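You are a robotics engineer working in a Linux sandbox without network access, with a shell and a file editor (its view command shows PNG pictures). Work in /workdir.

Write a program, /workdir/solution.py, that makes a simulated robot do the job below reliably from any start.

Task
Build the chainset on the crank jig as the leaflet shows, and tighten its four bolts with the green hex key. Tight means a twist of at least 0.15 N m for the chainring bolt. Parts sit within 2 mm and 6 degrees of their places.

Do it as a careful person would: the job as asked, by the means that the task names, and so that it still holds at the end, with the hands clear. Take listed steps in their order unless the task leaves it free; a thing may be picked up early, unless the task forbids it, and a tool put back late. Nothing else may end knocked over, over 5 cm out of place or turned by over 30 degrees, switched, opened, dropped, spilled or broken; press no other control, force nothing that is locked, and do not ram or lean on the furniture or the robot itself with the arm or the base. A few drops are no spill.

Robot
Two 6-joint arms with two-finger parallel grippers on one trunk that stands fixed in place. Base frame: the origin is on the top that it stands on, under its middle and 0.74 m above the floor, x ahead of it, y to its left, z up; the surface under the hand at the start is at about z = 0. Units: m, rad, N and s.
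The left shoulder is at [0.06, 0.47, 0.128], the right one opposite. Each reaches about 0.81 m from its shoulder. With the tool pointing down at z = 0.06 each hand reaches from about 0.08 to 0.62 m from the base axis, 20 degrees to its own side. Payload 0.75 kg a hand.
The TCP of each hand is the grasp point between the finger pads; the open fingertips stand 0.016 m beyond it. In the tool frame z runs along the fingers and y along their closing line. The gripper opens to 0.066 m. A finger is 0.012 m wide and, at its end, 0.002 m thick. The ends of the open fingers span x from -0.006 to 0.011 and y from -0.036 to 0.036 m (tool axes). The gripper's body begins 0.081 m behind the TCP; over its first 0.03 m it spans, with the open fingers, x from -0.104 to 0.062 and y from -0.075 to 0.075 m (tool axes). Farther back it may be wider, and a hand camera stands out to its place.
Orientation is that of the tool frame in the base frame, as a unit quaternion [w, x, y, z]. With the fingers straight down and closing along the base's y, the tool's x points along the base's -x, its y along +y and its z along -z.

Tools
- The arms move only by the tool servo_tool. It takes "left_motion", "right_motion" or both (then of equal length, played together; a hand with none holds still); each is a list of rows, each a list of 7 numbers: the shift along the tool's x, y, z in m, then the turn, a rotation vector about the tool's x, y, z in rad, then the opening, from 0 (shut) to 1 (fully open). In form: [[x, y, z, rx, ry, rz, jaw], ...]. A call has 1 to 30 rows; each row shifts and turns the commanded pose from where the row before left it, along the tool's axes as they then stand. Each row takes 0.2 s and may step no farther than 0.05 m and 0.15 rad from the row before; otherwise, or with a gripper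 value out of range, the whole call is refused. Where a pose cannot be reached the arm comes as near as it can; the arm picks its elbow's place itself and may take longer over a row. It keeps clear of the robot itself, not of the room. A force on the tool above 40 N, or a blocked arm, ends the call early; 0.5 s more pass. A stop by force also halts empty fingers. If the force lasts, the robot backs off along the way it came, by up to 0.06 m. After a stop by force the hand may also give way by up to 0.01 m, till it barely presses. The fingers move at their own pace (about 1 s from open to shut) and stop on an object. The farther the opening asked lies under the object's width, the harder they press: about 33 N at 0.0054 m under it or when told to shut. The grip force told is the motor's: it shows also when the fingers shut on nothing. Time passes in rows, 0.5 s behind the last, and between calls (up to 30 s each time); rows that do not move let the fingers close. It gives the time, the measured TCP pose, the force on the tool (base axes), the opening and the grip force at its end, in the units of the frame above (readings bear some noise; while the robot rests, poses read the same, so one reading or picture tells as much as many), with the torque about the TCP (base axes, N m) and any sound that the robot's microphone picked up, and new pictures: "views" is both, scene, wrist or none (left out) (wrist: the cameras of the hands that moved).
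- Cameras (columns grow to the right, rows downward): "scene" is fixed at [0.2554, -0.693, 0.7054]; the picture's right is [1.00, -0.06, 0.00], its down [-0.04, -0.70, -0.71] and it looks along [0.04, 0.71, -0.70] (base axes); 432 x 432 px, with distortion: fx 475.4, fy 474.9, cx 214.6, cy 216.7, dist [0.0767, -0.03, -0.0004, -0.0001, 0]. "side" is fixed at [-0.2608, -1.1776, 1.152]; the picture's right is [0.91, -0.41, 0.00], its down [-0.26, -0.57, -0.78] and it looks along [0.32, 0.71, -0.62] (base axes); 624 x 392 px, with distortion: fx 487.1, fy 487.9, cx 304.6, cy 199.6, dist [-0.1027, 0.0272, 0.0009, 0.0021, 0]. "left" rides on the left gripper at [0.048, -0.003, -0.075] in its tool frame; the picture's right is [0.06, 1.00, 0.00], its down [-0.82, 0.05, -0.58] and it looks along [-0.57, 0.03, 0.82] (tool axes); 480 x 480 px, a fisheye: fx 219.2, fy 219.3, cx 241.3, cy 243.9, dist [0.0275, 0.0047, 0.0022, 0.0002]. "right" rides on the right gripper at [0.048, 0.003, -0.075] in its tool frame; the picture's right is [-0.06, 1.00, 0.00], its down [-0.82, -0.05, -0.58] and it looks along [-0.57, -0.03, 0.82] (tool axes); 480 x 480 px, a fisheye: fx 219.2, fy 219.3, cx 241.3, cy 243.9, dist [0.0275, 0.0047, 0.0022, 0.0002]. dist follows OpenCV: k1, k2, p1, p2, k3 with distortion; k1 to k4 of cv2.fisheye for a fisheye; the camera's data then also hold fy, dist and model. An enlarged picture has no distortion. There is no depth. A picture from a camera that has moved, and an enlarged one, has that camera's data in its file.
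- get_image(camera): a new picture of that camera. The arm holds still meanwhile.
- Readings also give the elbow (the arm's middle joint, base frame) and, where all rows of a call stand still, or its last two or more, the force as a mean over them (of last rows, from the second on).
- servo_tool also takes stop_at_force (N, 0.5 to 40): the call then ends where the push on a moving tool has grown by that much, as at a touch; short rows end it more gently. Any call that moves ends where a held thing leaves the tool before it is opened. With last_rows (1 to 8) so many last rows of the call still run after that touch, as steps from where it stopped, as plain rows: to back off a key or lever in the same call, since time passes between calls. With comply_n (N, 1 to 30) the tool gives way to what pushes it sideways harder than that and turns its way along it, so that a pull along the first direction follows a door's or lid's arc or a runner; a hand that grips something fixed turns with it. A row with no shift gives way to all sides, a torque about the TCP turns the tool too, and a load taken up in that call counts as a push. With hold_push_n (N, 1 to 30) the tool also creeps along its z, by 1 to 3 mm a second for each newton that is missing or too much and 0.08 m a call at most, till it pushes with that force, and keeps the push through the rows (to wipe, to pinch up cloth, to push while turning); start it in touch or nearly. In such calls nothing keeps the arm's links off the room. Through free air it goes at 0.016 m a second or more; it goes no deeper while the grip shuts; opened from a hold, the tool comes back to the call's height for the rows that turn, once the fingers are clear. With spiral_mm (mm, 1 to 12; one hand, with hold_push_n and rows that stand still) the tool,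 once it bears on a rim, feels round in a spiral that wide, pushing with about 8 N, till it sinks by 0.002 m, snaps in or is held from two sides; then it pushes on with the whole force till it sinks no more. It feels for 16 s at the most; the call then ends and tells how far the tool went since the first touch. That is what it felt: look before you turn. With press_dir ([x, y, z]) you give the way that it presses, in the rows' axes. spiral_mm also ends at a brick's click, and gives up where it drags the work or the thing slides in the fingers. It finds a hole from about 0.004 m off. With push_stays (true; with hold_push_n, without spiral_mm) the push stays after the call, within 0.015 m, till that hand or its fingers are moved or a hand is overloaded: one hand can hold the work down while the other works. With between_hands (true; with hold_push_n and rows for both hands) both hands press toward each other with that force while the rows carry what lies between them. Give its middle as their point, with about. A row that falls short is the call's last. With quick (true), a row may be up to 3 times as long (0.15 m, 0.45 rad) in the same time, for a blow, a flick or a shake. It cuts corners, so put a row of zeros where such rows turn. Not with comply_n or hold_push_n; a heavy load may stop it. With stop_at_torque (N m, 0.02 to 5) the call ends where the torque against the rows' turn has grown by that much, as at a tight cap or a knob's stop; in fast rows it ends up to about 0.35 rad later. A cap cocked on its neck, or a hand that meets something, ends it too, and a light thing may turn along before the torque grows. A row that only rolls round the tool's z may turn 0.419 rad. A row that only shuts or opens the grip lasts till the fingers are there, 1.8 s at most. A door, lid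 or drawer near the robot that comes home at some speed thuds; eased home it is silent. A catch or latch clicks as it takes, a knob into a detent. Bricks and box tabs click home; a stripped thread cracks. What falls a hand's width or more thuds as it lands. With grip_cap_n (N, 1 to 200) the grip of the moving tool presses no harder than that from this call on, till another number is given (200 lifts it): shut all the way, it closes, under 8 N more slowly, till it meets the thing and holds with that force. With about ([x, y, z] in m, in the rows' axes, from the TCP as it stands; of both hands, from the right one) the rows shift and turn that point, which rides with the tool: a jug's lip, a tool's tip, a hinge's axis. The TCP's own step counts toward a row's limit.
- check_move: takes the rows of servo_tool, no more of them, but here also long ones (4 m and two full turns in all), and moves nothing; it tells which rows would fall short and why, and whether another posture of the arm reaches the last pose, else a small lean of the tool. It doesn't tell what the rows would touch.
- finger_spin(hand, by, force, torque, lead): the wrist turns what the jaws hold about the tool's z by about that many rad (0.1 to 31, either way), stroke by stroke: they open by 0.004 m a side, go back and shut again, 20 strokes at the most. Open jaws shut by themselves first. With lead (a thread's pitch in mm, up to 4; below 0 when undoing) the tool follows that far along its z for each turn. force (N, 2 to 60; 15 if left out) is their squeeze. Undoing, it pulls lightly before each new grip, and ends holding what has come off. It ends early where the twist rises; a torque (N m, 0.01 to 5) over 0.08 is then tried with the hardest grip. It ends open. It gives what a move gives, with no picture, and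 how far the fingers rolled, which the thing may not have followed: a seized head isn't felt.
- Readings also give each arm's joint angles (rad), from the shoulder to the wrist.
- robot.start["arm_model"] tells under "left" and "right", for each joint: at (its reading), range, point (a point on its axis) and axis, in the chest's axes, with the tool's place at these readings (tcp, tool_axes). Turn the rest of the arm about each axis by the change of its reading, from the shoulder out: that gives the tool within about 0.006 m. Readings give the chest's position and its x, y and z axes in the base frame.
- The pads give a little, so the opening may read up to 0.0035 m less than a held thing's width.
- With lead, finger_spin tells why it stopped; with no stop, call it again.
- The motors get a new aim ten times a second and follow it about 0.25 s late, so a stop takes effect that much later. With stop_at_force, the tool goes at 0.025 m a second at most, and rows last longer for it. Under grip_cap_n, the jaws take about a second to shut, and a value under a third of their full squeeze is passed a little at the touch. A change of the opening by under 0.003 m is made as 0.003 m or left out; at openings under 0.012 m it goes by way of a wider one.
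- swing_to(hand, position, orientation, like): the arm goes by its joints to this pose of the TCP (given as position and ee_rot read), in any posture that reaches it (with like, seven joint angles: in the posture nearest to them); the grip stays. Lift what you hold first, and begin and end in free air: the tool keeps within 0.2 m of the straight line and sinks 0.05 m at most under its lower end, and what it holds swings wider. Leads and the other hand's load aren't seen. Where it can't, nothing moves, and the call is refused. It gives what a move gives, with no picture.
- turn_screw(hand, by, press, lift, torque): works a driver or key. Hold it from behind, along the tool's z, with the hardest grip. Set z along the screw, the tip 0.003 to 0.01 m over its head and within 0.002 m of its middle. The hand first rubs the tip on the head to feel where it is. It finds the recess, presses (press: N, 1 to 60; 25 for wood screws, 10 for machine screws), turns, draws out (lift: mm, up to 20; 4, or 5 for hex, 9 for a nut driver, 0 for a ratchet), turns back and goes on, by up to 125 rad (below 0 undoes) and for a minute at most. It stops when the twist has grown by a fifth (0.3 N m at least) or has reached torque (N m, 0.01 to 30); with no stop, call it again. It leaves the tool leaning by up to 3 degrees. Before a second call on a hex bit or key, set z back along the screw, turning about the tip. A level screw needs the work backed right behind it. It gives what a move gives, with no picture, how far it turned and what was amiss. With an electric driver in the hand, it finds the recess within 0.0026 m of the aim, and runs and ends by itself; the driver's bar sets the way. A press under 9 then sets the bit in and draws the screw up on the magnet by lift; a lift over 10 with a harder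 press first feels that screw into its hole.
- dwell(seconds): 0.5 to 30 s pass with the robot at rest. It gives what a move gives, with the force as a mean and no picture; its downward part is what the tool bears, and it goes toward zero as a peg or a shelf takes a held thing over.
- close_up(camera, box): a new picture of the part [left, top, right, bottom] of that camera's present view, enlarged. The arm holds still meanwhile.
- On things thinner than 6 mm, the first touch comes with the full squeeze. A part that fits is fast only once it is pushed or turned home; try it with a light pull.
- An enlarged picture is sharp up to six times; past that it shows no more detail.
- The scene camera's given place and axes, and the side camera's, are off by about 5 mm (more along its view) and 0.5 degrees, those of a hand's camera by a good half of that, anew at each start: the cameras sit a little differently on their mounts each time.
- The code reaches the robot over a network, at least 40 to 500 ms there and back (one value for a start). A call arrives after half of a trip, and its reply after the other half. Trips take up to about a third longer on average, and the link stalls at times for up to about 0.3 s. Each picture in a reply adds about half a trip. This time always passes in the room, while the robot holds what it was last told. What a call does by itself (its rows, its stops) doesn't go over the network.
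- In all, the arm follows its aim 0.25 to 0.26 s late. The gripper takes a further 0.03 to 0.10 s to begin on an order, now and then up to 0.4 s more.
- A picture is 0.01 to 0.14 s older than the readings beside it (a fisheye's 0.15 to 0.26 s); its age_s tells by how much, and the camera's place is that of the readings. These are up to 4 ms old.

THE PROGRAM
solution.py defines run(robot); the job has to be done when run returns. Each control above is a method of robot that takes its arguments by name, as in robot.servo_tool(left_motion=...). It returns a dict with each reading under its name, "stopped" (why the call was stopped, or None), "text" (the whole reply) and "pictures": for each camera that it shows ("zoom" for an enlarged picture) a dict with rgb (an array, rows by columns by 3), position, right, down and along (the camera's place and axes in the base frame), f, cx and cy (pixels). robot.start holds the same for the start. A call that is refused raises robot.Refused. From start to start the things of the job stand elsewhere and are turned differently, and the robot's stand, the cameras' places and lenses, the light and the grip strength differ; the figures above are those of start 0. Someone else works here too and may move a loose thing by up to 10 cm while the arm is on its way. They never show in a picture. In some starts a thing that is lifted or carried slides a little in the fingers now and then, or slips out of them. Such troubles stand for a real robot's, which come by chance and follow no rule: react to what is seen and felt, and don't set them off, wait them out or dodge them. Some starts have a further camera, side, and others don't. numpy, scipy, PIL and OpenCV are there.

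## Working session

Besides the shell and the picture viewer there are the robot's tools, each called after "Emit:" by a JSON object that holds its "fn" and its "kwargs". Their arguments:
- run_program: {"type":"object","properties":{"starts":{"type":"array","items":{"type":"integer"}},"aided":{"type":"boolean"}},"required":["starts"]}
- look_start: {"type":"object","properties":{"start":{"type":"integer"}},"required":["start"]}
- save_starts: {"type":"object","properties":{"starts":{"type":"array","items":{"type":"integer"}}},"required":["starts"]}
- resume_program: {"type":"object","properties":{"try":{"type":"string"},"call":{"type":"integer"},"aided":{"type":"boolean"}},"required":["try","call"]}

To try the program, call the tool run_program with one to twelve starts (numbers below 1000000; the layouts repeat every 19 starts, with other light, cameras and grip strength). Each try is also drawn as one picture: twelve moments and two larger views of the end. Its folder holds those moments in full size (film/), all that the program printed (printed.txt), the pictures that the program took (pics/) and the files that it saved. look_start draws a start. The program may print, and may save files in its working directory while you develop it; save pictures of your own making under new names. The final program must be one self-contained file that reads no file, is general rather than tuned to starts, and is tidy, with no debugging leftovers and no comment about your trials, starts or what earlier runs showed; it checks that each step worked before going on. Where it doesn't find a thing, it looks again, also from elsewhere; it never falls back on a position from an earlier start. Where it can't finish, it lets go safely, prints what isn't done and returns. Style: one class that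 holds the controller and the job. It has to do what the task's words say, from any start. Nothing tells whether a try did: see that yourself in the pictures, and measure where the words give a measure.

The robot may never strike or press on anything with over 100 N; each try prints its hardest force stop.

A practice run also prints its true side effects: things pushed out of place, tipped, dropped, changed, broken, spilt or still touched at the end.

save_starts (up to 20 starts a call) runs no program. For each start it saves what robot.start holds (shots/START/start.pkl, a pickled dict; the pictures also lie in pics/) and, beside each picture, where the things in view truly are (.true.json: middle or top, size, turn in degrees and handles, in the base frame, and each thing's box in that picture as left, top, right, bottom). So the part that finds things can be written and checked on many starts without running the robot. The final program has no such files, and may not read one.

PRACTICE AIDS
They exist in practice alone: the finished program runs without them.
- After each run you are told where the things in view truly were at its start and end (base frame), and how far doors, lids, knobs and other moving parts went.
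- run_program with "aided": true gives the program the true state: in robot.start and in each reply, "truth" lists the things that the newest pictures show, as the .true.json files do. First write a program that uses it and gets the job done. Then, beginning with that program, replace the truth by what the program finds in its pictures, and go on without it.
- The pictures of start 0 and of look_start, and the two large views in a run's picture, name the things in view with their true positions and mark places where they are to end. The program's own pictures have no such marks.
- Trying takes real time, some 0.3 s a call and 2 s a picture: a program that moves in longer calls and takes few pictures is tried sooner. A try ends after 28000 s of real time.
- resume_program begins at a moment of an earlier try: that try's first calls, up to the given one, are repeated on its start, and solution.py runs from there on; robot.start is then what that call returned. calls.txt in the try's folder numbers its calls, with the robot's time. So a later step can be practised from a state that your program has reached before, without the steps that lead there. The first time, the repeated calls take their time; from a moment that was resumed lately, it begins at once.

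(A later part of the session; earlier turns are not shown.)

```bash
cd /workdir; cat src/f_look.py
```

```text
    # ------------------------------------------------------------ looking

    def bench(self, without=()):
        return [piece(name, pose) for name, pose in self.places.items() if name not in without]

    def fixtures(self):
        """The robot's own parts that stand on the table."""
        return [piece('mast', at(*self.base[:2, 3]))] + [piece('foot', at(*self.foot(arm)[:2, 3]))
                                                         for arm in self.arms.values()]

    def hands(self):
        """Both hands and their loads."""
        return [p for arm in self.arms.values()
                for p in shifted([finger_shade(arm.opening)] + ([piece(arm.held, arm.grip)] if arm.held else []),
                                 self.tool(arm))]

    def screens(self, name=None):
        """All that can hide the named part."""
        return [p for p in self.hands() + self.bench() if p.name != name]

    def camera(self, arm):
        return self.tool(arm) @ self.eye(arm)

    def blur_at(self, arm, pose):
        """The doubt about the camera's pose, as a covariance in another frame."""
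        carry = adjoint(inv(pose) @ self.camera(arm))
        return carry @ arm.blur @ carry.T

    def sees(self, arm, tool, points, margin):
        """Which points the hand's camera has in view, past its fingers, when the tool has this pose."""
        points = apply(inv(tool @ self.eye(arm)), points)
        hidden = hidden_by(shifted([finger_shade(arm.opening)], inv(self.eye(arm))), points)
        return (norm(project(arm.lens, points) - arm.lens.centre) < arm.lens.size[0] / 2 - margin) & ~hidden

    def photo(self, arm, points, pad):
        """A close-up, by the hand's camera, of those of the points that the fingers leave in sight."""
        points = np.atleast_2d(points)
        shown = self.sees(arm, self.tool(arm), points, 30)
        points = apply(inv(self.camera(arm)), points[shown] if shown.any() else points)
        pixels = project(arm.lens, points)
        border = arm.lens.f[0] * np.arctan(pad / norm(points).min())
        half = int(np.clip(np.ptp(pixels, axis=0).max() / 2 + border, 38, 140))
        middle = (pixels.min(0) + pixels.max(0) - arm.lens.size) / 2
        column, row = (arm.lens.size / 2 + unit(middle) * min(norm(middle), 232 - half)).astype(int).tolist()
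        reply = self.robot.close_up(camera=arm.side, box=[column - half, row - half, column + half, row + half])
        return view_of(reply['pictures']['zoom'])

    def take_bearings(self, arm, view, unsure=(), bent=False):
        """Tells from the known things in a picture where the camera is; an arm `bent` by a touch teaches nothing."""
        camera, slopes = self.camera(arm), self.foresee(arm, arm.joints)[1]
        arm.blur = 2 * (slopes @ self.error_cov @ slopes.T + SLACK * (5 if bent else 1))
        known = shifted(self.bench(unsure), inv(camera))
        screens = shifted(self.hands() + [p for p in self.bench() if p.name in unsure], inv(camera))
        found = match(view, known, screens, np.eye(4), arm.blur)
        for wide in [arm.blur + 10 * SLACK + times * slopes @ SHOVE @ slopes.T for times in (1, 16)]:
            if found.score < 0.42 and found.count > 150:
                again = match(view, known, screens, np.eye(4), wide)
                if again.score > max(found.score + 0.12, 0.34):
                    found, arm.blur = again, wide
        if found.score < 0.3 or found.count < 40:
            return False
        if not bent:
            self.learn(arm, arm.joints, camera, arm.blur, found, SLACK)
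        self.trim_to(arm, camera @ inv(found.motion) @ inv(self.eye(arm)))
        arm.blur = np.linalg.inv(np.linalg.inv(4 * found.cov) + np.linalg.inv(arm.blur))
        return True

    def study_fingers(self, arm):
        """Tells from the fingers' outline how the camera sits on the hand."""
        view = self.photo(arm, apply(self.tool(arm), (0, 0, 0)), arm.opening + 12)
        mount = arm.slot[12:]
        prior = 2 * self.error_cov[np.ix_(mount, mount)] + SLACK
        found = match(view, shifted([finger_outline(arm.opening)], inv(self.eye(arm))), [], np.eye(4), prior)
        if found.score > 0.6:
            self.learn(arm, None, self.eye(arm), prior, found, 0.02 * SLACK)
            arm.trim = np.zeros(6)
        return found.score > 0.6

    def find_board(self, pictures):
        """Tells from the fixed cameras' pictures where the robot stands from the board."""
        kit, trials = self.bench(), []
        for view in [view_of(picture) for name, picture in pictures.items() if name not in self.arms]:
            yaws = [at(yaw=yaw * DEG) for yaw in range(0, 360, 2)]
            for score, pose in sweep(view, view.read, kit, [], level_grid((350, 0, 18), 560, 4), yaws, 1):
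                seen = inv(view.read) @ pose
                found = match(view, shifted(kit, seen), [], seen, np.diag([8, 8, 6, 0.01, 0.01, 0.025]) ** 2)
                trials.append((score + found.score, pose @ nudge(found.step)))
        score, pose = max(trials, key=lambda trial: trial[0], default=(0, np.eye(4)))
        self.base = inv(at(*pose[:2, 3], 0, bearing(pose[:, 0])))
        return score > 0.42

    def measure(self, arm, view, name, guess, spread):
        """The pose of a part near a guess, and how well the picture bears it out."""
        back, pivot = inv(self.camera(arm)), frame(apply(guess, MIDDLES[kind_of(name)]))
        prior = np.diag(np.square(spread)) + self.blur_at(arm, pivot)
        found = match(view, [piece(name, back @ guess)], shifted(self.screens(name), back), back @ pivot, prior)
        return inv(back) @ found.motion @ back @ guess, found.score

    def identify(self, arm, view, name, point, span):
        """As `measure`, for a part that rests in any way within `span` of a point."""
        kind, camera, heights, screens = kind_of(name), self.camera(arm), self.ground([name])[0], self.screens(name)
        levels, cell, spread = (2, 20, 42, 62), 2.2, (3, 3, 8, 0.08, 0.08, 0.05)
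        if kind in ROUND:
            levels, areas = np.unique(height_at(heights, level_grid(point, 16, 1)), return_counts=True)
            levels, cell, spread = levels[(areas > 170) & (levels < 80)], 0.4, (0.4, 0.4, 0.2, 0.02, 0.02, 0.06)

        def turned_round(pose):
            return name in self.places and self.places[name][:3, 2] @ pose[:3, 2] < 0.8

        trials = []
        if name in self.places:
            trials.append(self.measure(arm, view, name, self.places[name], (span / 2.5, span / 2.5, *spread[2:]))[::-1])
        for level in levels:
            ray = camera[:3, 3] - point
            grid = level_grid(point + ray * (level + 5 - point[2]) / ray[2], span + 30 * cell, cell)
            poses = [at(z=level, yaw=yaw * DEG) @ rest for rest, yaws in RESTS[kind] for yaw in yaws]
            for score, pose in sweep(view, camera, [piece(name, np.eye(4))], screens, grid, poses, 5):
                under = height_at(heights, circle(4.5, apply(pose, MIDDLES[kind])[:2]))
                if kind not in ROUND or np.mean(under == level) > 0.25:
                    trials.append((score, pose))
        found = [(None, 0.0)]
        for score, pose in sorted(trials, key=lambda trial: 0.1 * turned_round(trial[1]) - trial[0])[:4]:
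            pose, fit = self.measure(arm, view, name, pose, spread)
            if kind == 'bolt':
                bare = bareness(view, inv(camera) @ pose, shifted(screens, inv(camera)))
                fit = (score + fit - bare) / 2 - 0.08 * (pose[2, 2] < -0.9) - 0.07 * turned_round(pose)
            elif kind == 'spacer':
                fit *= np.clip(2 * abs(pose[:3, 2] @ unit((camera - pose)[:3, 3])) - 0.5, 0, 1)
            elif kind == 'key':
                fit *= is_green(view, apply(inv(camera) @ pose, np.linspace((0, -25, 93), (0, 25, 93), 11)))
            empty = sum(norm(apply(pose, MIDDLES[kind]) - spot) < 6 for spot in self.phantoms)
            found.append((pose, fit - (0.1 * bool(empty) if kind == 'bolt' else 0.25 * empty)))
        return max(found, key=lambda trial: trial[1])

    def at_hand(self, points):
        """Which points lie on the part of the bench from which things can be taken."""
        feet = np.min([norm(points[..., :2] - self.foot(arm)[:2, 3]) for arm in self.arms.values()], 0)
        ahead = apply(inv(self.base), points)[..., 0]
        return (points[..., 2] < 76) & (points[..., 1] < LEAFLET_FOOT) & (ahead > 30) & (feet > 112)

    def in_sight(self, arm, view, points):
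        """Which points of the bench a picture shows."""
        back = inv(self.camera(arm))
        shown = in_picture(view, apply(back, points)) & self.at_hand(points)
        shown[shown] = self.sees(arm, self.tool(arm), points[shown], 35)
        shown[shown] = ~hidden_by(shifted(self.screens() + self.fixtures(), back), apply(back, points[shown]), 1.5)
        return shown

    def suspects(self, arm, view, name, spot, heights):
        """Points round a spot where a wide picture, and close-ups of its specks, show such a part, and how well."""
        trials = []
        if kind_of(name) in ROUND:
            grid, eye = draped(heights, level_grid(spot, 260, 1.5)), self.camera(arm)
            for row, col in specks(view, apply(inv(eye), grid), grid[..., 2], self.in_sight(arm, view, grid))[:6]:
                ray = eye[:3, 3] - grid[row, col]
                point = grid[row, col] + 5 * ray / ray[2]
                trials.append(self.identify(arm, self.photo(arm, point, 24), name, point, 10))
        else:
            trials.append(self.identify(arm, view, name, spot, 150))
        return [(apply(pose, MIDDLES[kind_of(name)]), score)
                for pose, score in sorted(trials, key=lambda trial: -trial[1]) if score > SURE - self.leniency / 2]

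    def search(self, names):
        """Looks from place after place, the likeliest first, for these parts of one kind; true if it finds all."""
        missing, heights = list(names), terrain(self.bench())[0]
        centre, spread = (self.lost[names[0]], 50) if names[0] in self.lost else (RACK, 220)
        cells = draped(self.ground()[0], level_grid((0, 0, 0), 520, 8))
        unseen = self.at_hand(cells) * (1 + (norm(cells - centre) / spread) ** 2 / 4) ** -2
        for roll in (0, 1, -1) * 4:
            likely = cv2.GaussianBlur(unseen, (0, 0), 8, borderType=cv2.BORDER_CONSTANT)
            spot = cells[np.unravel_index(likely.argmax(), likely.shape)]
            arm = self.hover(spot, 280, roll)
            view = self.photo(arm, spot, 220)
            self.take_bearings(arm, view)
            unseen *= np.where(self.in_sight(arm, view, cells), 0.15, 1 - 0.5 * (norm(cells - spot) < 90))
            for point, first in self.suspects(arm, view, missing[0], spot, heights):
                small = kind_of(missing[0]) in ROUND
                arm = self.hover(point, 190 if small else 240, roll)
                view = self.photo(arm, point, 40 if small else 130)
                self.take_bearings(arm, view)
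                pose, score = self.identify(arm, view, missing[0], point, 12 if small else 50)
                score += np.clip(first - score, 0, 0.18) / 2
                if score > SURE + 0.06 * (missing[0] not in LARGE) - self.leniency:
                    self.places[missing.pop(0)], self.leniency = pose, 0.0
                if not missing:
                    return True
            self.leniency = min(self.leniency + 0.004, 0.1)
        return False

    def lose(self, name, pose):
        """Notes that a part is no longer where it was thought to be."""
        self.places.pop(name, None)
        self.seated.discard(name)
        self.lost[name] = apply(pose, MIDDLES[kind_of(name)])

    def look_at(self, arm, name, pose):
        view = self.photo(arm, outline(name, pose), 28)
        self.take_bearings(arm, view, [name])
        return view

    def check_place(self, arm, name, spread):
        """Looks at a part where it should lie, and notes where it does."""
        guess, kind = self.places[name], kind_of(name)
        view = self.look_at(arm, name, guess)
        if kind == 'bolt' and name not in self.seated:
            pose, score = self.identify(arm, view, name, apply(guess, MIDDLES[kind]), 2.5 * spread[0])
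        else:
            pose, score = self.measure(arm, view, name, guess, spread)
        if score < FITS[kind].sure:
            self.lose(name, guess)
            raise RuntimeError(f'{name} is no longer where it was')
        self.places[name] = pose

    def check_seat(self, arm, name, seat):
        """Looks whether a part sits in its seat; if not, it counts as lost, or as lying where it is seen."""
        fit, self.places[name] = FITS[kind_of(name)], seat
        pose, score = self.measure(arm, self.look_at(arm, name, seat), name, seat, (0.6, 0.6, 2, 0.02, 0.02, 0.015))
        miss = apply(inv(seat) @ pose, fit.bores) - fit.bores
        if score < fit.sure:
            del self.places[name]
        elif norm(miss[:, :2]).max() < fit.off[0] and max(miss[:, 2].max(), -miss[:, 2].mean()) < fit.off[1]:
            self.seated.add(name)
        else:
            self.places[name] = pose
        return name in self.seated

    def measure_grip(self, arm, viewer, view):
        """Corrects how the held part is thought to lie in the fingers by a picture of either hand's camera."""
        fit, back, pads = FITS[kind_of(arm.held)], inv(self.camera(viewer)), self.tool(arm) @ PADS
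        screens = shifted(self.bench() + shifted([finger_shade(arm.opening + 2.5)], self.tool(arm)), back)
        ray, doubt, trials = inv(back @ pads)[:3, 3], arm.doubt + CREEP, []
        fuzz = block_diag(np.outer(ray, ray), 6 * (np.eye(3) - np.outer(unit(ray), unit(ray)))) * fit.fuzz ** 2
        own_blur, other_blur = (self.blur_at(either, pads) * (viewer is not arm) for either in (arm, viewer))
        for swing, widen in [(0, 0)] + [(swing, 0.6) for swing in (0, 0.35, -0.35, 0.7, -0.7, 1.1, -1.1)]:
            if swing and (viewer is not arm or max(trial[0] for trial in trials) > fit.sure + 0.03):
                break
            prior = doubt + own_blur + other_blur + 0.5 * GRIP_DOUBT + widen * SLIP + 0.05 * fuzz
            guess = back @ pads @ frame(turn=EY * swing) @ inv(PADS) @ arm.grip
            found = match(view, [piece(arm.held, guess)], screens, back @ pads, prior)
            trials.append((found.score - 0.05 * widen - 0.03 * abs(swing), swing, *evidence(found, prior)))
        score, swing, step, noise = max(trials, key=lambda trial: trial[0])
        if score > fit.sure - 0.04:
            step, noise = six_of(nudge(step) @ frame(turn=EY * swing)), noise + fuzz + own_blur + other_blur
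            if arm.held == 'key' and viewer is not arm:
                # Of the key's dark shaft a view from the side tells only how it lies across that view.
                across = np.outer(*[np.cross(EZ, unit(ray * (1, 1, 0)))] * 2)
                noise += block_diag(1e3 * (np.eye(3) - across), across)
            doubt = doubt + SLIP * np.clip(step @ np.linalg.solve(doubt + noise, step) / 14 - 1, 0, 4)
            pull = np.linalg.solve(doubt + noise, step)
            arm.grip = PADS @ nudge(doubt @ pull) @ inv(PADS) @ arm.grip
            self.trim_to(arm, pads @ nudge(own_blur @ pull) @ inv(PADS))
            arm.doubt = doubt - doubt @ np.linalg.solve(doubt + noise, doubt)
        elif viewer is arm and kind_of(arm.held) not in ROUND:
            raise RuntimeError(f'{arm.held} is not to be seen in the fingers')

    def measure_handle(self, arm, view):
        """Corrects how far the key stands out of the fingers that hold it from above, by their own camera's picture."""
        back, prior = inv(self.eye(arm)), np.diag([3.2, 0.9, 3.2, 0.035, 0.08, 0.035]) ** 2
        screens = shifted([finger_shade(arm.opening + 2.5)], back)
        found = match(view, [piece('key', back @ arm.grip)], screens, back @ PADS, prior)
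        if found.score > 0.45:
            arm.grip = at(z=found.step[2] * (1 if abs(found.step[2]) > 2.5 else 0.35)) @ arm.grip

    def check_load(self, arm, below, bent=False):
        """Looks at the held part and the pose below that it is to have; gives the pose that it has."""
        if arm.opening < 4:
            raise RuntimeError(f'{arm.held} has left the fingers')
        trim, watcher = arm.trim, self.other(arm)
        if self.drives_key(arm):
            view = self.photo(arm, below[:3, 3], 60)
            self.measure_handle(arm, view)
        else:
            view = self.photo(arm, np.vstack([outline(arm.held, p) for p in (self.tool(arm) @ arm.grip, below)]), 16)
            self.measure_grip(arm, arm, view)
        self.take_bearings(arm, view, bent=bent)
        if watcher.watching:
            view = self.photo(watcher, apply(self.tool(arm) @ arm.grip, [(0, 0, -12), (0, 0, 14)]), 24)
            tool = self.tool(arm)
            if self.take_bearings(watcher, view):
                self.trim_to(arm, tool)
                self.measure_grip(arm, watcher, view)
        pose = self.tool(arm) @ arm.grip
        if bent:
            arm.trim = trim
        return pose
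```

```bash
cd /workdir; cat src/g_move.py; cat src/j_job.py
```

```text
    # ------------------------------------------------------------ moving

    def ground(self, without=()):
        return terrain(self.bench(without) + self.fixtures())

    def ease(self, arm, tool):
        return leeway(arm.side, self.joints_for(arm, tool))

    def play(self, arm, aims, rest=1):
        """Sends the motors a run of aims (joint angles), a row each."""
        rows, jaw, arm.watching = [], float(arm.jaw / FULL_OPENING), False
        for aim in aims:
            step = six_of(inv(arm.command) @ forward(arm.side, np.clip(aim, JOINT_LOW + 0.02, JOINT_HIGH - 0.02)))
            parts = int(max(norm(step[:3]) / 48, norm(step[3:]) / (0.145 if norm(step[:5]) > 1e-8 else 0.4))) + 1
            for way in [arm.command @ nudge(step * (k + 1) / parts) for k in range(parts)]:
                rows.append((six_of(inv(arm.command) @ way) * np.repeat([0.001, 1], 3)).round(8).tolist() + [jaw])
                arm.command = way
        rows += [[0.0] * 6 + [jaw]] * rest
        for first in range(0, len(rows), 30):
            reply = self.note(self.robot.servo_tool(**{arm.side + '_motion': rows[first:first + 30]}))
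            if reply['stopped'] or 'out of reach' in reply['text']:
                arm.command = read_pose(reply, arm.side)
                raise RuntimeError(f'the {arm.side} arm did not finish a move')

    def aims_for(self, arm, path):
        """The motors' aims for these joint readings, which lead by play and sag, and the way each joint turns last."""
        if not passable(path):
            raise RuntimeError(f'the {arm.side} arm cannot reach a pose on its way')
        aims, turned_at, way = [], arm.joints, np.zeros(6)
        for joints in path:
            going = (np.abs(joints - turned_at) > 0.4 * SCATTER) | ((joints - turned_at) * way > 0)
            way, turned_at = np.where(going, np.sign(joints - turned_at), way), np.where(going, joints, turned_at)
            aims.append(joints + lead(joints, way) + arm.lag * way)
        return aims, way

    def steer(self, arm, path, rest=1, free=True):
        """Takes the joints through these readings.

        The robot's commanded pose drifts from the sum of the rows; where a free move ends tells by how much.
        """
        aims, way = self.aims_for(arm, path)
        self.play(arm, aims, rest)
        if free and arm.force < 15:
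            short = np.clip(path[-1] - arm.joints, -0.02, 0.02)
            believed = forward(arm.side, aims[-1] - 0.3 * np.abs(way) * short)
            arm.command = believed @ inv(forward(arm.side, aims[-1])) @ arm.command
            arm.lag = np.clip(arm.lag + 0.1 * way * short, -2 * SCATTER, 2 * SCATTER)

    def set_jaw(self, arm, opening):
        rest = 2 + int(abs(opening - arm.opening) / 12)
        arm.jaw = min(opening, FULL_OPENING)
        self.play(arm, [], rest)

    def within_reach(self, arm, tool):
        """Joint readings for a pose on the way, drawn in or pushed out if it lies too far or too near; or None."""
        foot = self.foot(arm)
        for shift in np.outer(range(50), (3, -2)).ravel():
            pose = frame(shift * unit((foot - tool)[:3, 3] * (1, 1, 0))) @ tool
            joints = self.joints_for(arm, pose)
            if (joints is not None and joints[2] > 0.4 and joints[4] < JOINT_HIGH[4] - 0.03
                    and own_gap(joints, inv(foot) @ pose) > -2):
                return joints
        return None

    def line(self, arm, start, goal, pace):
        step = six_of(inv(start) @ goal)
        count = int(max(norm(step[:3]), 250 * norm(step[3:])) / pace) + 1
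        return [self.within_reach(arm, start @ nudge(step * (k + 1) / count)) for k in range(count)]

    def slide(self, arm, goal, pace=10.0, free=True):
        """Moves the tool in a straight line, by `pace` millimetres a row."""
        self.steer(arm, self.line(arm, self.tool(arm), goal, pace), free=free)

    def sink(self, arm, goal, within, tries, free=False):
        """Takes the tool to a goal's height by the shoulder alone."""
        for _ in range(tries):
            short = (self.tool(arm) - goal)[2, 3]
            if abs(short) > within and arm.force < 20:
                rate = (self.tool(arm, arm.joints + 1e-3 * SHOULDER_ONLY) - self.tool(arm))[2, 3] / 1e-3
                turns = np.linspace(0, short / rate, int(abs(short) / 3) + 3)[1:]
                self.steer(arm, [arm.joints - SHOULDER_ONLY * turn for turn in turns], free=free)

    def twist(self, arm, by, point=(0, 0, 0)):
        """Turns the motors' aim about the tool's z through a point of the tool."""
        turns = np.linspace(0, by, int(abs(by) / 0.39) + 3)[1:]
        self.play(arm, [backward(arm.side, arm.command @ about(point, turn)) for turn in turns])

    def flank(self, arm, joints):
        """Points on the forearm, the hand and its load."""
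        links = self.links(arm, joints)
        return np.vstack([apply(links[2], FOREARM_POINTS), apply(links[-1], self.bulk(arm)[::2])])

    def bulk(self, arm):
        """Points on the hand and its load, in the tool's frame."""
        return np.vstack([HAND_POINTS, finger_points(max(arm.opening, arm.jaw)),
                          outline(arm.held, arm.grip) if arm.held else np.zeros((0, 3))])

    def gap(self, arm, joints):
        """The arm's distance from the other one at these readings; less if it is near itself or its joints' ends."""
        other, tool = self.other(arm), inv(self.foot(arm)) @ self.tool(arm, joints)
        return min(cdist(self.flank(arm, joints), self.flank(other, other.joints)).min(),
                   38 + own_gap(joints, tool), 50 + 140 * leeway(arm.side, joints))

    def route(self, arm, goal):
        """A path for the tool and its load to a pose in free air: over the bench, round the mast and the other arm."""
        start, end = self.tool(arm), self.within_reach(arm, goal)
        if end is None:
            return [None]
        step = six_of(inv(start) @ goal)
        count = int(max(norm(step[:3]) / 24, norm(step[3:]) / 0.09, np.abs(end - arm.joints).max() / 0.09)) + 1
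        shares = np.linspace(0, 1, 3 * count + 1)
        shares = 0.5 * shares + 0.5 * np.sin(shares * np.pi / 2) ** 2
        direct = [(self.tool(arm, arm.joints + (end - arm.joints) * share), abs(np.sin(np.pi * share)) ** 0.7)
                  for share in shares]
        heights, points, away = self.ground()[10], self.bulk(arm), np.sign(self.foot(arm)[0, 3])
        best, widest = [None], min(20, self.gap(arm, arm.joints) - 3)
        enough = min(45, self.gap(arm, arm.joints) - 3, self.gap(arm, end) - 3)
        for aside in (0, 70, 140):
            routes = []
            for forth in (0, 50, 110, 180):
                poses = [at(bulge * away * aside, bulge * forth) @ pose for pose, bulge in direct]
                cruise = max(pose[2, 3] + 16 - headroom(heights, apply(pose, points)) for pose in poses)
                routes.append((cruise + 0.3 * forth, [at(z=max(0, cruise - pose[2, 3])) @ pose for pose in poses[::3]]))
            for _, poses in sorted(routes, key=lambda route: route[0]):
                path = self.line(arm, start, poses[0], 15) + [self.within_reach(arm, pose) for pose in poses[1:]]
                path += self.line(arm, poses[-1], self.tool(arm, end), 15)
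                gap = min(self.gap(arm, joints) for joints in path) if passable(path) else -np.inf
                if gap > max(widest, enough):
                    return path
                if gap > widest:
                    best, widest = path, gap
        return best

    def travel(self, arm, goal):
        path = self.route(arm, goal)
        if self.other(arm).watching and not passable(path):
            self.other(arm).watching = False
            self.park(self.other(arm))
            path = self.route(arm, goal)
        self.steer(arm, path)

    def upright(self, arm, point, roll, lean=0.0, carried=(0, 0, 0)):
        """The tool pointing down, rolled against the arm's plane, with one of its points at a place."""
        pose = hand_pose((0, 0, 0), bearing(point - self.foot(arm)[:3, 3]) - roll, lean)
        return frame(point - apply(pose, carried)) @ pose

    def hover(self, point, height, roll=0.0):
        """Brings a free hand's camera to a height, as nearly over a point as it can; gives that arm."""
        heights, options = self.ground()[10], []
        points = np.vstack([HAND_POINTS, finger_points(FULL_OPENING)])
        for arm, back, forth, swing in itertools.product(self.arms.values(), range(-120, 400, 30),
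                                                         (0, 60, -60, 140, -140), (0, 0.7, -0.7, 1.6, -1.6)):
            outward = (point - self.foot(arm)[:3, 3]) * (1, 1, 0)
            place = np.r_[point[:2], height] - back * unit(outward) + forth * EY
            cost = np.hypot(back, forth) + 30 * abs(swing) + 0.1 * norm(self.tool(arm)[:3, 3] - place)
            options += [] if arm.held else [(cost, arm, place, swing)]
        for _, arm, place, swing in sorted(options, key=lambda option: option[0]):
            pose = self.upright(arm, place, roll + swing, 0.1, arm.mount[:3, 3])
            if (self.strain(arm, pose, 0) < 2.5
                    and min(headroom(heights, apply(at(y=y) @ pose, points)) for y in (0, -25)) > 18):
                self.park(self.other(arm))
                arm.jaw = FULL_OPENING
                if passable(self.route(arm, pose)):
                    self.travel(arm, pose)
                    return arm
        raise RuntimeError('no hand finds a place to look from')

    def stand_by(self, arm, point):
        """Brings the hand's camera to where it sees a point from the side, clear of the hand that works there."""
        ground, worker, options = self.ground(), self.other(arm), []
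        home = bearing(self.foot(arm)[:3, 3] - point)
        hand = shifted([finger_shade(worker.opening, 3)], self.tool(worker))
        for side, swing, lean, (out, up) in itertools.product(np.arange(-1.2, 1.3, 0.3), (0.3, -0.3, 0.7, -0.7),
                                                              (0.65, 0.9, 1.05), ((165, 125), (140, 135))):
            place = point + np.r_[polar(out, home + side), up]
            pose = hand_pose((0, 0, 0), home + side + swing, lean)
            pose = frame(place - (pose @ arm.mount)[:3, 3]) @ pose
            cost = self.strain(arm, pose, 0) + 0.3 * abs(side) + up / 30
            if cost < np.inf and self.sees(arm, pose, [point], 50).all():
                across = abs(unit(place - point) @ self.tool(worker)[:3, 1]) * (worker.held != 'key')
                hidden = hidden_by(shifted(hand, frame(-place)), point - place + np.outer((0, 6, 12), EZ)).sum()
                options.append((cost + 2 * across + hidden + crowding(ground, pose, finger_points(FULL_OPENING)), pose))
        for cost, pose in sorted(options, key=lambda option: option[0]):
            arm.jaw = 30
            if cost < np.inf and self.gap(arm, self.joints_for(arm, pose)) > 50 and passable(self.route(arm, pose)):
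                if apart(pose, self.tool(arm), 150) > 12:
                    self.travel(arm, pose)
                arm.watching = True
                return

    def park(self, arm):
        goal = nudge(self.errors[:6]) @ self.base @ PARKED[arm.side]
        if apart(self.tool(arm), goal, 150) > 40:
            self.travel(arm, goal)

    def settle(self, arm, goal, point, limits, above=0.0, tries=8):
        """Trims the joints till a point of the tool is within `limits` (level, height, tilt, yaw) of its goal.

        The joints stick and slip, so as few as possible are moved. With `above` the tool stays so much short
        of the goal along the way that the shoulder alone would take it.
        """
        weights = 1 / np.array(limits)[[0, 0, 1, 2, 2, 3]]
        for tries_left in range(tries, -1, -1):
            tool = self.tool(arm)
            axes = np.array([link[:3, :3] @ axis for link, axis in zip(self.links(arm, arm.joints), JOINT_AXES)])
            levers = apply(tool, point) - np.array(self.links(arm, arm.joints))[:6, :3, 3]
            slopes = np.c_[np.cross(axes, levers), axes].T
            sinking = slopes[:, 1] / slopes[2, 1]
            miss = np.r_[apply(goal, point) - apply(tool, point), six_of(goal @ inv(tool))[3:]] + above * sinking
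            scale = np.diag(weights)
            if above:
                scale[:2, 2] = -weights[:2] * sinking[:2]
            miss, slopes = scale @ miss, scale @ slopes
            if max(norm(miss[:2]), abs(miss[2]), norm(miss[3:5]), abs(miss[5])) < 1 or not tries_left:
                return bool(tries_left)
            options = []
            for used in list(itertools.product((0, 1), repeat=6))[1:]:
                turns = np.linalg.lstsq(slopes * used, miss, rcond=None)[0]
                cost = np.sum((miss - slopes @ turns) ** 2) + 0.15 * np.sum((slopes * used * SCATTER) ** 2)
                options.append((cost, turns))
            turns = min(options, key=lambda option: option[0])[1]
            self.steer(arm, [arm.joints + turns])

    # ------------------------------------------------------------ the job

    def swing_aside(self):
        for side, arm in self.arms.items():
            place, turn = PARKED[side][:3, 3] / 1000, np.roll(Rotation.from_matrix(PARKED[side][:3, :3]).as_quat(), 1)
            self.note(self.robot.swing_to(hand=side, position=place.tolist(), orientation=turn.tolist()))
            arm.command = PARKED[side]

    def get_ready(self):
        """Finds the board, and learns how each arm's readings err."""
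        pictures = self.robot.start['pictures']
        if not self.find_board(pictures):
            self.swing_aside()
            pictures = {name: self.robot.get_image(camera=name)['pictures'][name] for name in pictures}
            if not self.find_board(pictures):
                raise RuntimeError('the board is not to be seen')
        for side, arm in self.arms.items():
            self.take_bearings(arm, view_of(pictures[side]))
        self.swing_aside()
        for side, spots in (('left', ((-200, 0), (-60, 40), (-60, -70))), ('right', ((120, 0), (200, 40), (250, -60)))):
            arm = self.arms[side]
            self.park(self.other(arm))
            arm.jaw, studied = 40, 0
            for spot, roll, lean in zip(spots, (1.4, 0, -1.4), (0.1, 0.4, 0.2)):
                outward = np.r_[unit(spot - self.foot(arm)[:2, 3]), 0]
                poses = [self.upright(arm, np.r_[spot, 150] - back * outward, roll, lean)
                         for back in (0, 40, -40, 80, 120, 160, 200)]
                self.travel(arm, max(poses, key=lambda pose: min(self.ease(arm, pose), 0.1)))
                self.take_bearings(arm, self.photo(arm, self.camera(arm)[:3, 3] * (1, 1, 0), 150))
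                studied += studied < 2 and self.study_fingers(arm)

    def find_bolts(self):
        """Looks for the bolts; one that is hidden as yet is looked for again when its turn comes."""
        self.search([name for name in BOLTS if name not in self.places])
        return True

    def check_work(self):
        """Looks from above whether the chainset still sits down on its jig; if not, presses on the crank."""
        self.seated.discard('crank')
        for along in (50, CRANK_LENGTH, 0):
            arm = self.hover(apply(JIG_HUB, (along, 0, 6)), 230)
            if self.check_seat(arm, 'crank', JIG_HUB):
                return True
        touch = self.upright(arm, apply(JIG_HUB, (110, 0, 12)), 0, carried=(TIP_MIDDLE, 0, TIP_Z))
        self.set_jaw(arm, 4)
        self.travel(arm, at(z=25) @ touch)
        for rise in (-8, 25):
            self.slide(arm, at(z=rise) @ touch, 4, free=False)
        raise RuntimeError('the crank is not seen to sit down on its jig')

    def steps(self):
        """The job in its order: what a step does, its method, and the method's arguments."""
        return [('finding the bolts', self.find_bolts),
                *[(f'laying {name} clear of the jig', self.clear_away, name) for name in BOLTS],
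                *[(f'fitting {name}', self.advance, name, seats_of(kind_of(name), post)) for name, post in ORDER],
                *[(f'starting {name}', self.start_bolt, name) for name in BOLTS],
                *[(f'tightening {name}', self.tighten, name) for name in BOLTS],
                ('putting the key back', self.put_key_back),
                ('checking the chainset', self.check_work)]

    def stand_clear(self):
        """Sets down whatever is still held, and takes both hands away."""
        for arm in sorted(self.arms.values(), key=lambda arm: bool(arm.held)):
            if arm.held:
                self.lay_down(arm, [])
            self.park(arm)
        return True

    def build(self):
        to_do = self.steps()
        try:
            self.get_ready()
            try:
                while to_do:
                    self.persist(*to_do[0][1:])
                    to_do.pop(0)
            finally:
                self.persist(self.stand_clear)
            print('The chainset is built and its four bolts are tight.')
        except (RuntimeError, ValueError, self.robot.Refused) as trouble:
            print(f'Gave up, as {trouble}. Not done:', ', '.join(step[0] for step in to_do) or 'parking the hands')
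```

```bash
cd /workdir; cat src/h_handle.py
```

```text
    # ------------------------------------------------------------ planning

    def strain(self, arm, tool, back):
        """A cost for how hard a pose, and one on the way out of it, is to reach past the mast and the arm itself."""
        cost = 0
        for shift in (0, back)[:1 + bool(back)]:
            pose = frame(shift * np.r_[1.4 * way_out(tool)[:2], 1]) @ tool
            joints = self.joints_for(arm, pose) if tool[2, 2] < 0.3 else None
            ease = leeway(arm.side, joints) + 0.05 * bool(shift)
            if ease > 0.07:
                forearm = np.linspace(SHOULDER[arm.side], apply(inv(self.base) @ pose, -HAND * EZ), 20)
                ease = min(ease, (norm(forearm[:, :2]).min() - 95) / 100)
                gap = own_gap(joints, inv(self.foot(arm)) @ pose)
            if ease <= 0.07 or gap < -shift:
                return np.inf
            cost = max(cost, 6 * max(0, 0.4 - ease) + max(0, 24 - gap) / 6 + 0.05 * abs(joints[5]))
        return cost

    def picks(self, name, ground):
        """The ways in which either arm can take a part from where it lies, the best first."""
        kind, pose, found = kind_of(name), self.places[name], []
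        for (number, (tool, width, cost)), gap in itertools.product(enumerate(pinches(kind, pose)), (5, 2.5)):
            cost += (5 - gap) / 4 + crowding(ground, tool, finger_points(width + 2 * gap))
            cost += sum(apart(tool, fumble, 30) < 6 for fumble in self.fumbles)
            found += [Record(cost=cost + self.strain(arm, tool, 30), arm=arm, name=name, number=number, tool=tool,
                             grip=grip_of(kind, pose, tool), width=width, gap=gap, from_top=False)
                      for arm in self.arms.values() if cost < np.inf]
        return sorted((pick for pick in found if pick.cost < np.inf), key=lambda pick: pick.cost)

    def placing(self, arm, grip, width, seats, drops, ground, least=np.inf):
        """The best of the seats for a part that is held so, and how far above it the fingers have to let go."""
        best = Record(cost=least, seat=None, drop=0)
        for seat, extra in seats:
            tool = seat @ inv(grip)
            cost = extra + self.strain(arm, tool, 25) if extra < best.cost else np.inf
            if cost < best.cost:
                squeeze, drop = min((crowding(ground, at(z=drop) @ tool, finger_points(width + 4)) + 0.1 * drop, drop)
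                                    for drop in drops)
                if cost + squeeze < best.cost:
                    best = Record(cost=cost + squeeze, seat=seat, drop=drop)
        return best

    def plan(self, name, seats, least=np.inf):
        """The best pick for taking a part from where it lies to one of the seats, or None."""
        ground, drops, best = self.ground({name} - {'crank'}), FITS[kind_of(name)].drops, None
        for pick in self.picks(name, ground)[:300]:
            place = self.placing(pick.arm, pick.grip, pick.width, seats, drops, ground, least - pick.cost)
            if place.seat is not None:
                best, least = pick, pick.cost + place.cost
        return best

    def stopovers(self, name, seats, ground):
        """Free places, each with a cost, from which a part can be taken straight to one of its seats.

        A small part may be set down there on an edge, to tip over the rest of the way.
        """
        kind = kind_of(name)
        if kind == 'key':
            return [(at(110, 25, BOARD_TOP + 2, yaw * DEG) @ RESTS[kind][0][0] @ at(yaw=flip), 0)
                    for yaw in range(0, 360, 20) for flip in (0, np.pi)]
        if kind in LARGE:
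            return [(STANDS[kind] @ at(yaw=k * np.pi / 2), 0) for k in range(4 if kind in RIMS else 1)]
        rest, onward, found = RESTS[kind][0][0], [], []
        ways = pinches(kind, rest)[:4 * len(LEANS[kind])]
        for (tool, width, cost), arm in itertools.product(ways, self.arms.values()):
            cost += self.placing(arm, grip_of(kind, rest, tool), width, seats, FITS[kind].drops, ground).cost
            onward.append((cost, arm, tool, finger_points(width + 10)))
        onward = sorted(onward, key=lambda way: way[0])[:4]
        for x, y, yaw in itertools.product(range(-140, 141, 40), (5, 30, 55), range(0, 360, 20)):
            spot = at(x, y, BOARD_TOP, yaw * DEG)
            if height_at(ground[10], apply(spot, 1.5 * outline(name, rest))).max() <= BOARD_TOP:
                cost = min(cost + self.strain(arm, spot @ tool, 30) + crowding(ground, spot @ tool, fingers)
                           for cost, arm, tool, fingers in onward)
                found += [(spot @ frame(7.5 * EX, EY * tilt * DEG) @ at(-7.5) @ rest, cost + tilt / 10)
                          for tilt in (0, 12, 24)]
        return sorted(found, key=lambda seat: seat[1])

    # ------------------------------------------------------------ taking and placing

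    def pinch(self, pick):
        """Brings the open fingers round a part from close by, looking at it on the way, and shuts them."""
        arm, name, goal, kind = pick.arm, pick.name, pick.tool, kind_of(pick.name)
        above = min(9, norm((goal - self.foot(arm))[:2, 3]) / 45) if way_out(goal) is EZ else 9
        for back, spread in ((16, (3, 3, 0.5, 0.01, 0.01, 0.06)), (above, (0.7, 0.7, 0.3, 0.01, 0.01, 0.02))):
            self.check_place(arm, name, np.maximum(spread, (kind == 'key') * np.repeat([1.5, 0.02], 3)))
            tools = pinches(kind, self.places[name], pick.from_top)
            goal = tools[pick.number % len(tools)][0]
            if apart(goal, pick.tool, 30) > (14 if kind == 'key' else 8):
                raise RuntimeError(f'{name} has moved')
            arm.jaw = pick.width + 2 * pick.gap
            self.slide(arm, frame(back * way_out(goal)) @ goal)
        if way_out(goal) is EZ:
            self.settle(arm, goal, PADS[:3, 3], (0.9, 3, 0.025, 0.03), above, tries=4)
            self.sink(arm, at(z=-0.7) @ goal, 1.3, 6, free=True)
        else:
            self.slide(arm, goal, 5)
            self.settle(arm, goal, PADS[:3, 3], (1.2, 1, 0.02, 0.03), tries=4)
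        slip = (inv(self.tool(arm) @ PADS) @ goal @ PADS)[:3, 3] * (1, 0, 1)
        self.set_jaw(arm, 0)
        if arm.opening < 4 and kind in ROUND:
            self.lose(name, self.places[name])
            self.phantoms.append(self.lost[name])
        if not pick.width - 4 < arm.opening < pick.width + 2:
            raise RuntimeError(f'the fingers missed {name}')
        arm.held, arm.grip, arm.doubt = name, frame(slip) @ grip_of(kind, self.places.pop(name), goal), GRIP_DOUBT
        self.seated.discard(name)

    def take(self, name, pick):
        """Fetches a part, lifts it and looks at how it is held."""
        if pick is None:
            self.lose(name, self.places[name])
            raise RuntimeError(f'no hand can take {name} where it lies')
        arm = pick.arm
        self.park(self.other(arm))
        arm.jaw = max(pick.width + 2 * pick.gap, 30)
        self.fumbles.append(pick.tool)
        self.travel(arm, frame(42 * way_out(pick.tool)) @ pick.tool)
        self.pinch(pick)
        self.fumbles.pop()
        self.slide(arm, at(z=50 if pick.name == 'key' else 25) @ self.tool(arm), 6)
        self.check_load(arm, self.tool(arm) @ arm.grip)

    def approach(self, arm, seats, drops, above):
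        """Carries the held part to a height over the seat that its grip suits best; gives that placing."""
        for _ in range(4):
            grip = arm.grip
            place = self.placing(arm, grip, arm.opening + 1, seats, drops, self.ground())
            if place.seat is None:
                break
            goal = at(z=above) @ place.seat @ inv(grip)
            if apart(goal, self.tool(arm), 150) > 60:
                self.park(self.other(arm))
                self.travel(arm, goal)
            else:
                self.slide(arm, goal)
            self.check_load(arm, at(z=above - 14) @ place.seat)
            if apart(grip, arm.grip, 30) < 4:
                return place
            seats = [(place.seat, -1), *seats]
        raise RuntimeError(f'{arm.held} lies badly in the fingers')

    def thread(self, arm, mouth, depth, sway):
        """Aims the load at the pose where it enters, bears down and wiggles; true once it has gone `depth` in.

        The key wiggles bit by bit, and no farther once a bolt resists, since the loose jig would turn with it.
        """
        fit, press = FITS[kind_of(arm.held)], 3 if arm.held in RIMS else 4.5
        middle, driving = np.mean(fit.bores, 0), self.drives_key(arm)
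        self.settle(arm, mouth @ inv(arm.grip), apply(arm.grip, middle), fit.aim, above=3.5, tries=5)
        self.sink(arm, at(z=-press) @ mouth @ inv(arm.grip), 1.5, 2)
        for radius in (0, 1.0, 2.2):
            if radius or sway > 0.1:
                poses = [at(*polar(radius * np.sin(np.pi * t), 6 * np.pi * t), -press)
                         @ about(apply(mouth, middle), sway * np.sin(2 * np.pi * t)) for t in np.linspace(0, 1, 29)]
                aims, _ = self.aims_for(arm, [self.within_reach(arm, pose @ mouth @ inv(arm.grip)) for pose in poses])
                for bit in np.array_split(aims, 14 if driving else 1):
                    self.play(arm, bit)
                    if driving and arm.torque > SNUG:
                        return True
            miss = apply(inv(mouth) @ self.check_load(arm, mouth, bent=True), fit.bores) - fit.bores
            if norm(miss[:, :2]).max() > 3.5:
                break
            if np.sort(miss[:, 2])[:2].max() < -depth and norm(miss[:, :2]).max() < min(fit.off[0], 2.5):
                return True
        return False

    def fit_on(self, arm, seats):
        """Threads the held part on to what it sits on, and lets it go there; false if it will not go."""
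        name, fit = arm.held, FITS[kind_of(arm.held)]
        for _ in range(5):
            place = self.approach(arm, seats, fit.drops, fit.entry + 14)
            seats, mouth = [(place.seat, -1), *seats], at(z=fit.entry) @ place.seat
            self.slide(arm, at(z=5) @ mouth @ inv(arm.grip), 5)
            if name in BOLTS and not self.other(arm).watching:
                self.stand_by(self.other(arm), mouth[:3, 3])
            self.check_load(arm, mouth)
            if self.thread(arm, mouth, min(1.6, 0.45 * fit.entry), 0.012):
                self.slide(arm, at(z=place.drop - 0.5) @ place.seat @ inv(arm.grip), 3, free=False)
                self.let_go(arm)
                if not self.check_seat(self.other(arm) if self.other(arm).watching else arm, name, place.seat):
                    self.lose(name, place.seat)
                return True
            self.slide(arm, at(z=12) @ self.tool(arm), 5, free=False)
        return False

    def lay_down(self, arm, seats):
        """Sets the held part down on the board: at one of the seats or, failing that, just as it hangs."""
        name, ground, drops = arm.held, self.ground(), (0, 1, 2.5)
        loose = self.placing(arm, arm.grip, arm.opening + 1, seats, drops, ground).seat is None
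        if loose:
            points = np.vstack([outline(name, arm.grip), finger_points(arm.opening + 8)])
            tools = [self.upright(arm, np.array([x, y, 0]), roll, carried=apply(arm.grip, MIDDLES[kind_of(name)]))
                     for x, y, roll in itertools.product(range(-240, 241, 40), (30, 60), (0, 1.5, -1.5))]
            tools = [at(z=1.5 - headroom(ground[10], apply(tool, points))) @ tool for tool in tools]
            goal = min(tools, key=lambda tool: self.strain(arm, tool, 20) + tool[2, 3] / 3)
            self.park(self.other(arm))
            self.travel(arm, at(z=14) @ goal)
        else:
            place = self.approach(arm, seats, drops, 14)
            goal = at(z=place.drop + 0.3) @ place.seat @ inv(arm.grip)
        self.slide(arm, at(z=4) @ goal, 5)
        self.sink(arm, goal, 1, 2)
        self.let_go(arm)
        if loose:
            self.lose(name, self.places[name])
        else:
            self.check_place(arm, name, (5, 5, 1, 0.02, 0.02, 0.06))

    def let_go(self, arm):
        """Opens the fingers as far as there is room, and takes them away."""
        tool, ground = self.tool(arm), self.ground()
        gap = next((gap for gap in (16, 10) if crowding(ground, tool, finger_points(arm.opening + gap)) < 1.5), 6.5)
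        self.places[arm.held], arm.held = tool @ arm.grip, None
        self.set_jaw(arm, arm.opening + gap)
        self.slide(arm, frame(24 * way_out(tool)) @ tool, 6)
        self.set_jaw(arm, 46)

    def regrip(self, arm, seats):
        """Parts with what the hand holds, so that it can be taken anew."""
        if self.drives_key(arm) or (arm.held, arm.side) == ('key', 'right'):
            self.hand_over(arm)
        else:
            self.lay_down(arm, self.stopovers(arm.held, seats, self.ground()))

    def advance(self, name, seats):
        """Takes a part one step nearer to its seat, from wherever it is; true once it is seen to sit there."""
        holder, fit, seat = self.holder(name), FITS[kind_of(name)], seats[0][0]
        if holder:
            place = self.placing(holder, holder.grip, holder.opening + 1, seats, fit.drops, self.ground())
            if place.seat is not None and self.fit_on(holder, seats):
                return name in self.seated
            self.regrip(holder, seats)
        elif name not in self.places:
            middle = apply(seat, MIDDLES[kind_of(name)])
            if norm(self.lost.get(name, RACK) - middle) < fit.entry + 25:
                self.check_seat(self.hover(middle, 230), name, seat)
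            if name not in self.places and not self.search([name]):
                raise RuntimeError(f'{name} cannot be found')
        elif name in BOLTS and norm(apply(inv(seat) @ self.places[name], [(0, 0, 0), (0, 0, 18)])[:, :2]).max() < 4:
            self.places[name] = self.places[name] if name in self.seated else seat
            self.seated.add(name)
        elif name not in self.seated:
            ground = self.ground([name])
            self.take(name, self.plan(name, seats, 4 if name in BOLTS else 7)
                      or self.plan(name, [*seats, *self.stopovers(name, seats, ground)])
                      or next(iter(self.picks(name, ground)), None))
        return name in self.seated

    def back_off(self, arm):
        """Takes the hand a little way out of the work, or sideways where it is up against either arm."""
        tool, options = self.tool(arm), []
        ways = [EZ if arm.held else way_out(tool)] + [np.r_[polar(1, k * np.pi / 4), 0.3] for k in range(8)]
        for k, way in enumerate(ways):
            path = self.line(arm, tool, frame(24 * way) @ tool, 6)
            if passable(path):
                options.append((min(self.gap(arm, path[-1]), 36) - 10 * bool(k), path))
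        self.steer(arm, max(options, key=lambda option: option[0], default=(0, [None]))[1], free=False)

    def recover(self):
        """After a mishap: notes what the hands have lost, and takes them clear of the work."""
        for arm in sorted(self.arms.values(), key=lambda arm: bool(arm.held)):
            self.play(arm, [], 2)
            self.places.pop(arm.held, None)
            if arm.held and arm.opening < 4:
                self.lose(arm.held, self.tool(arm) @ arm.grip)
                arm.held = None
            if not arm.held and arm.jaw < 12:
                self.set_jaw(arm, max(arm.opening + 7, 13))
            if apart(self.tool(arm), self.base @ PARKED[arm.side], 150) > 60:
                self.back_off(arm)

    def persist(self, step, *args):
        """Repeats a step till it tells that its work is done, recovering from mishaps in between."""
        mishaps, cleared = [], 0
        for _ in range(36):
            try:
                if len(mishaps) > cleared:
                    self.recover()
                    cleared = len(mishaps)
                if step(*args):
                    return
            except RuntimeError as mishap:
                mishaps.append(str(mishap))
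                if len(mishaps) > 13 or mishaps[-6:] == [str(mishap)] * 6:
                    raise
        raise RuntimeError('it took too many tries')
```

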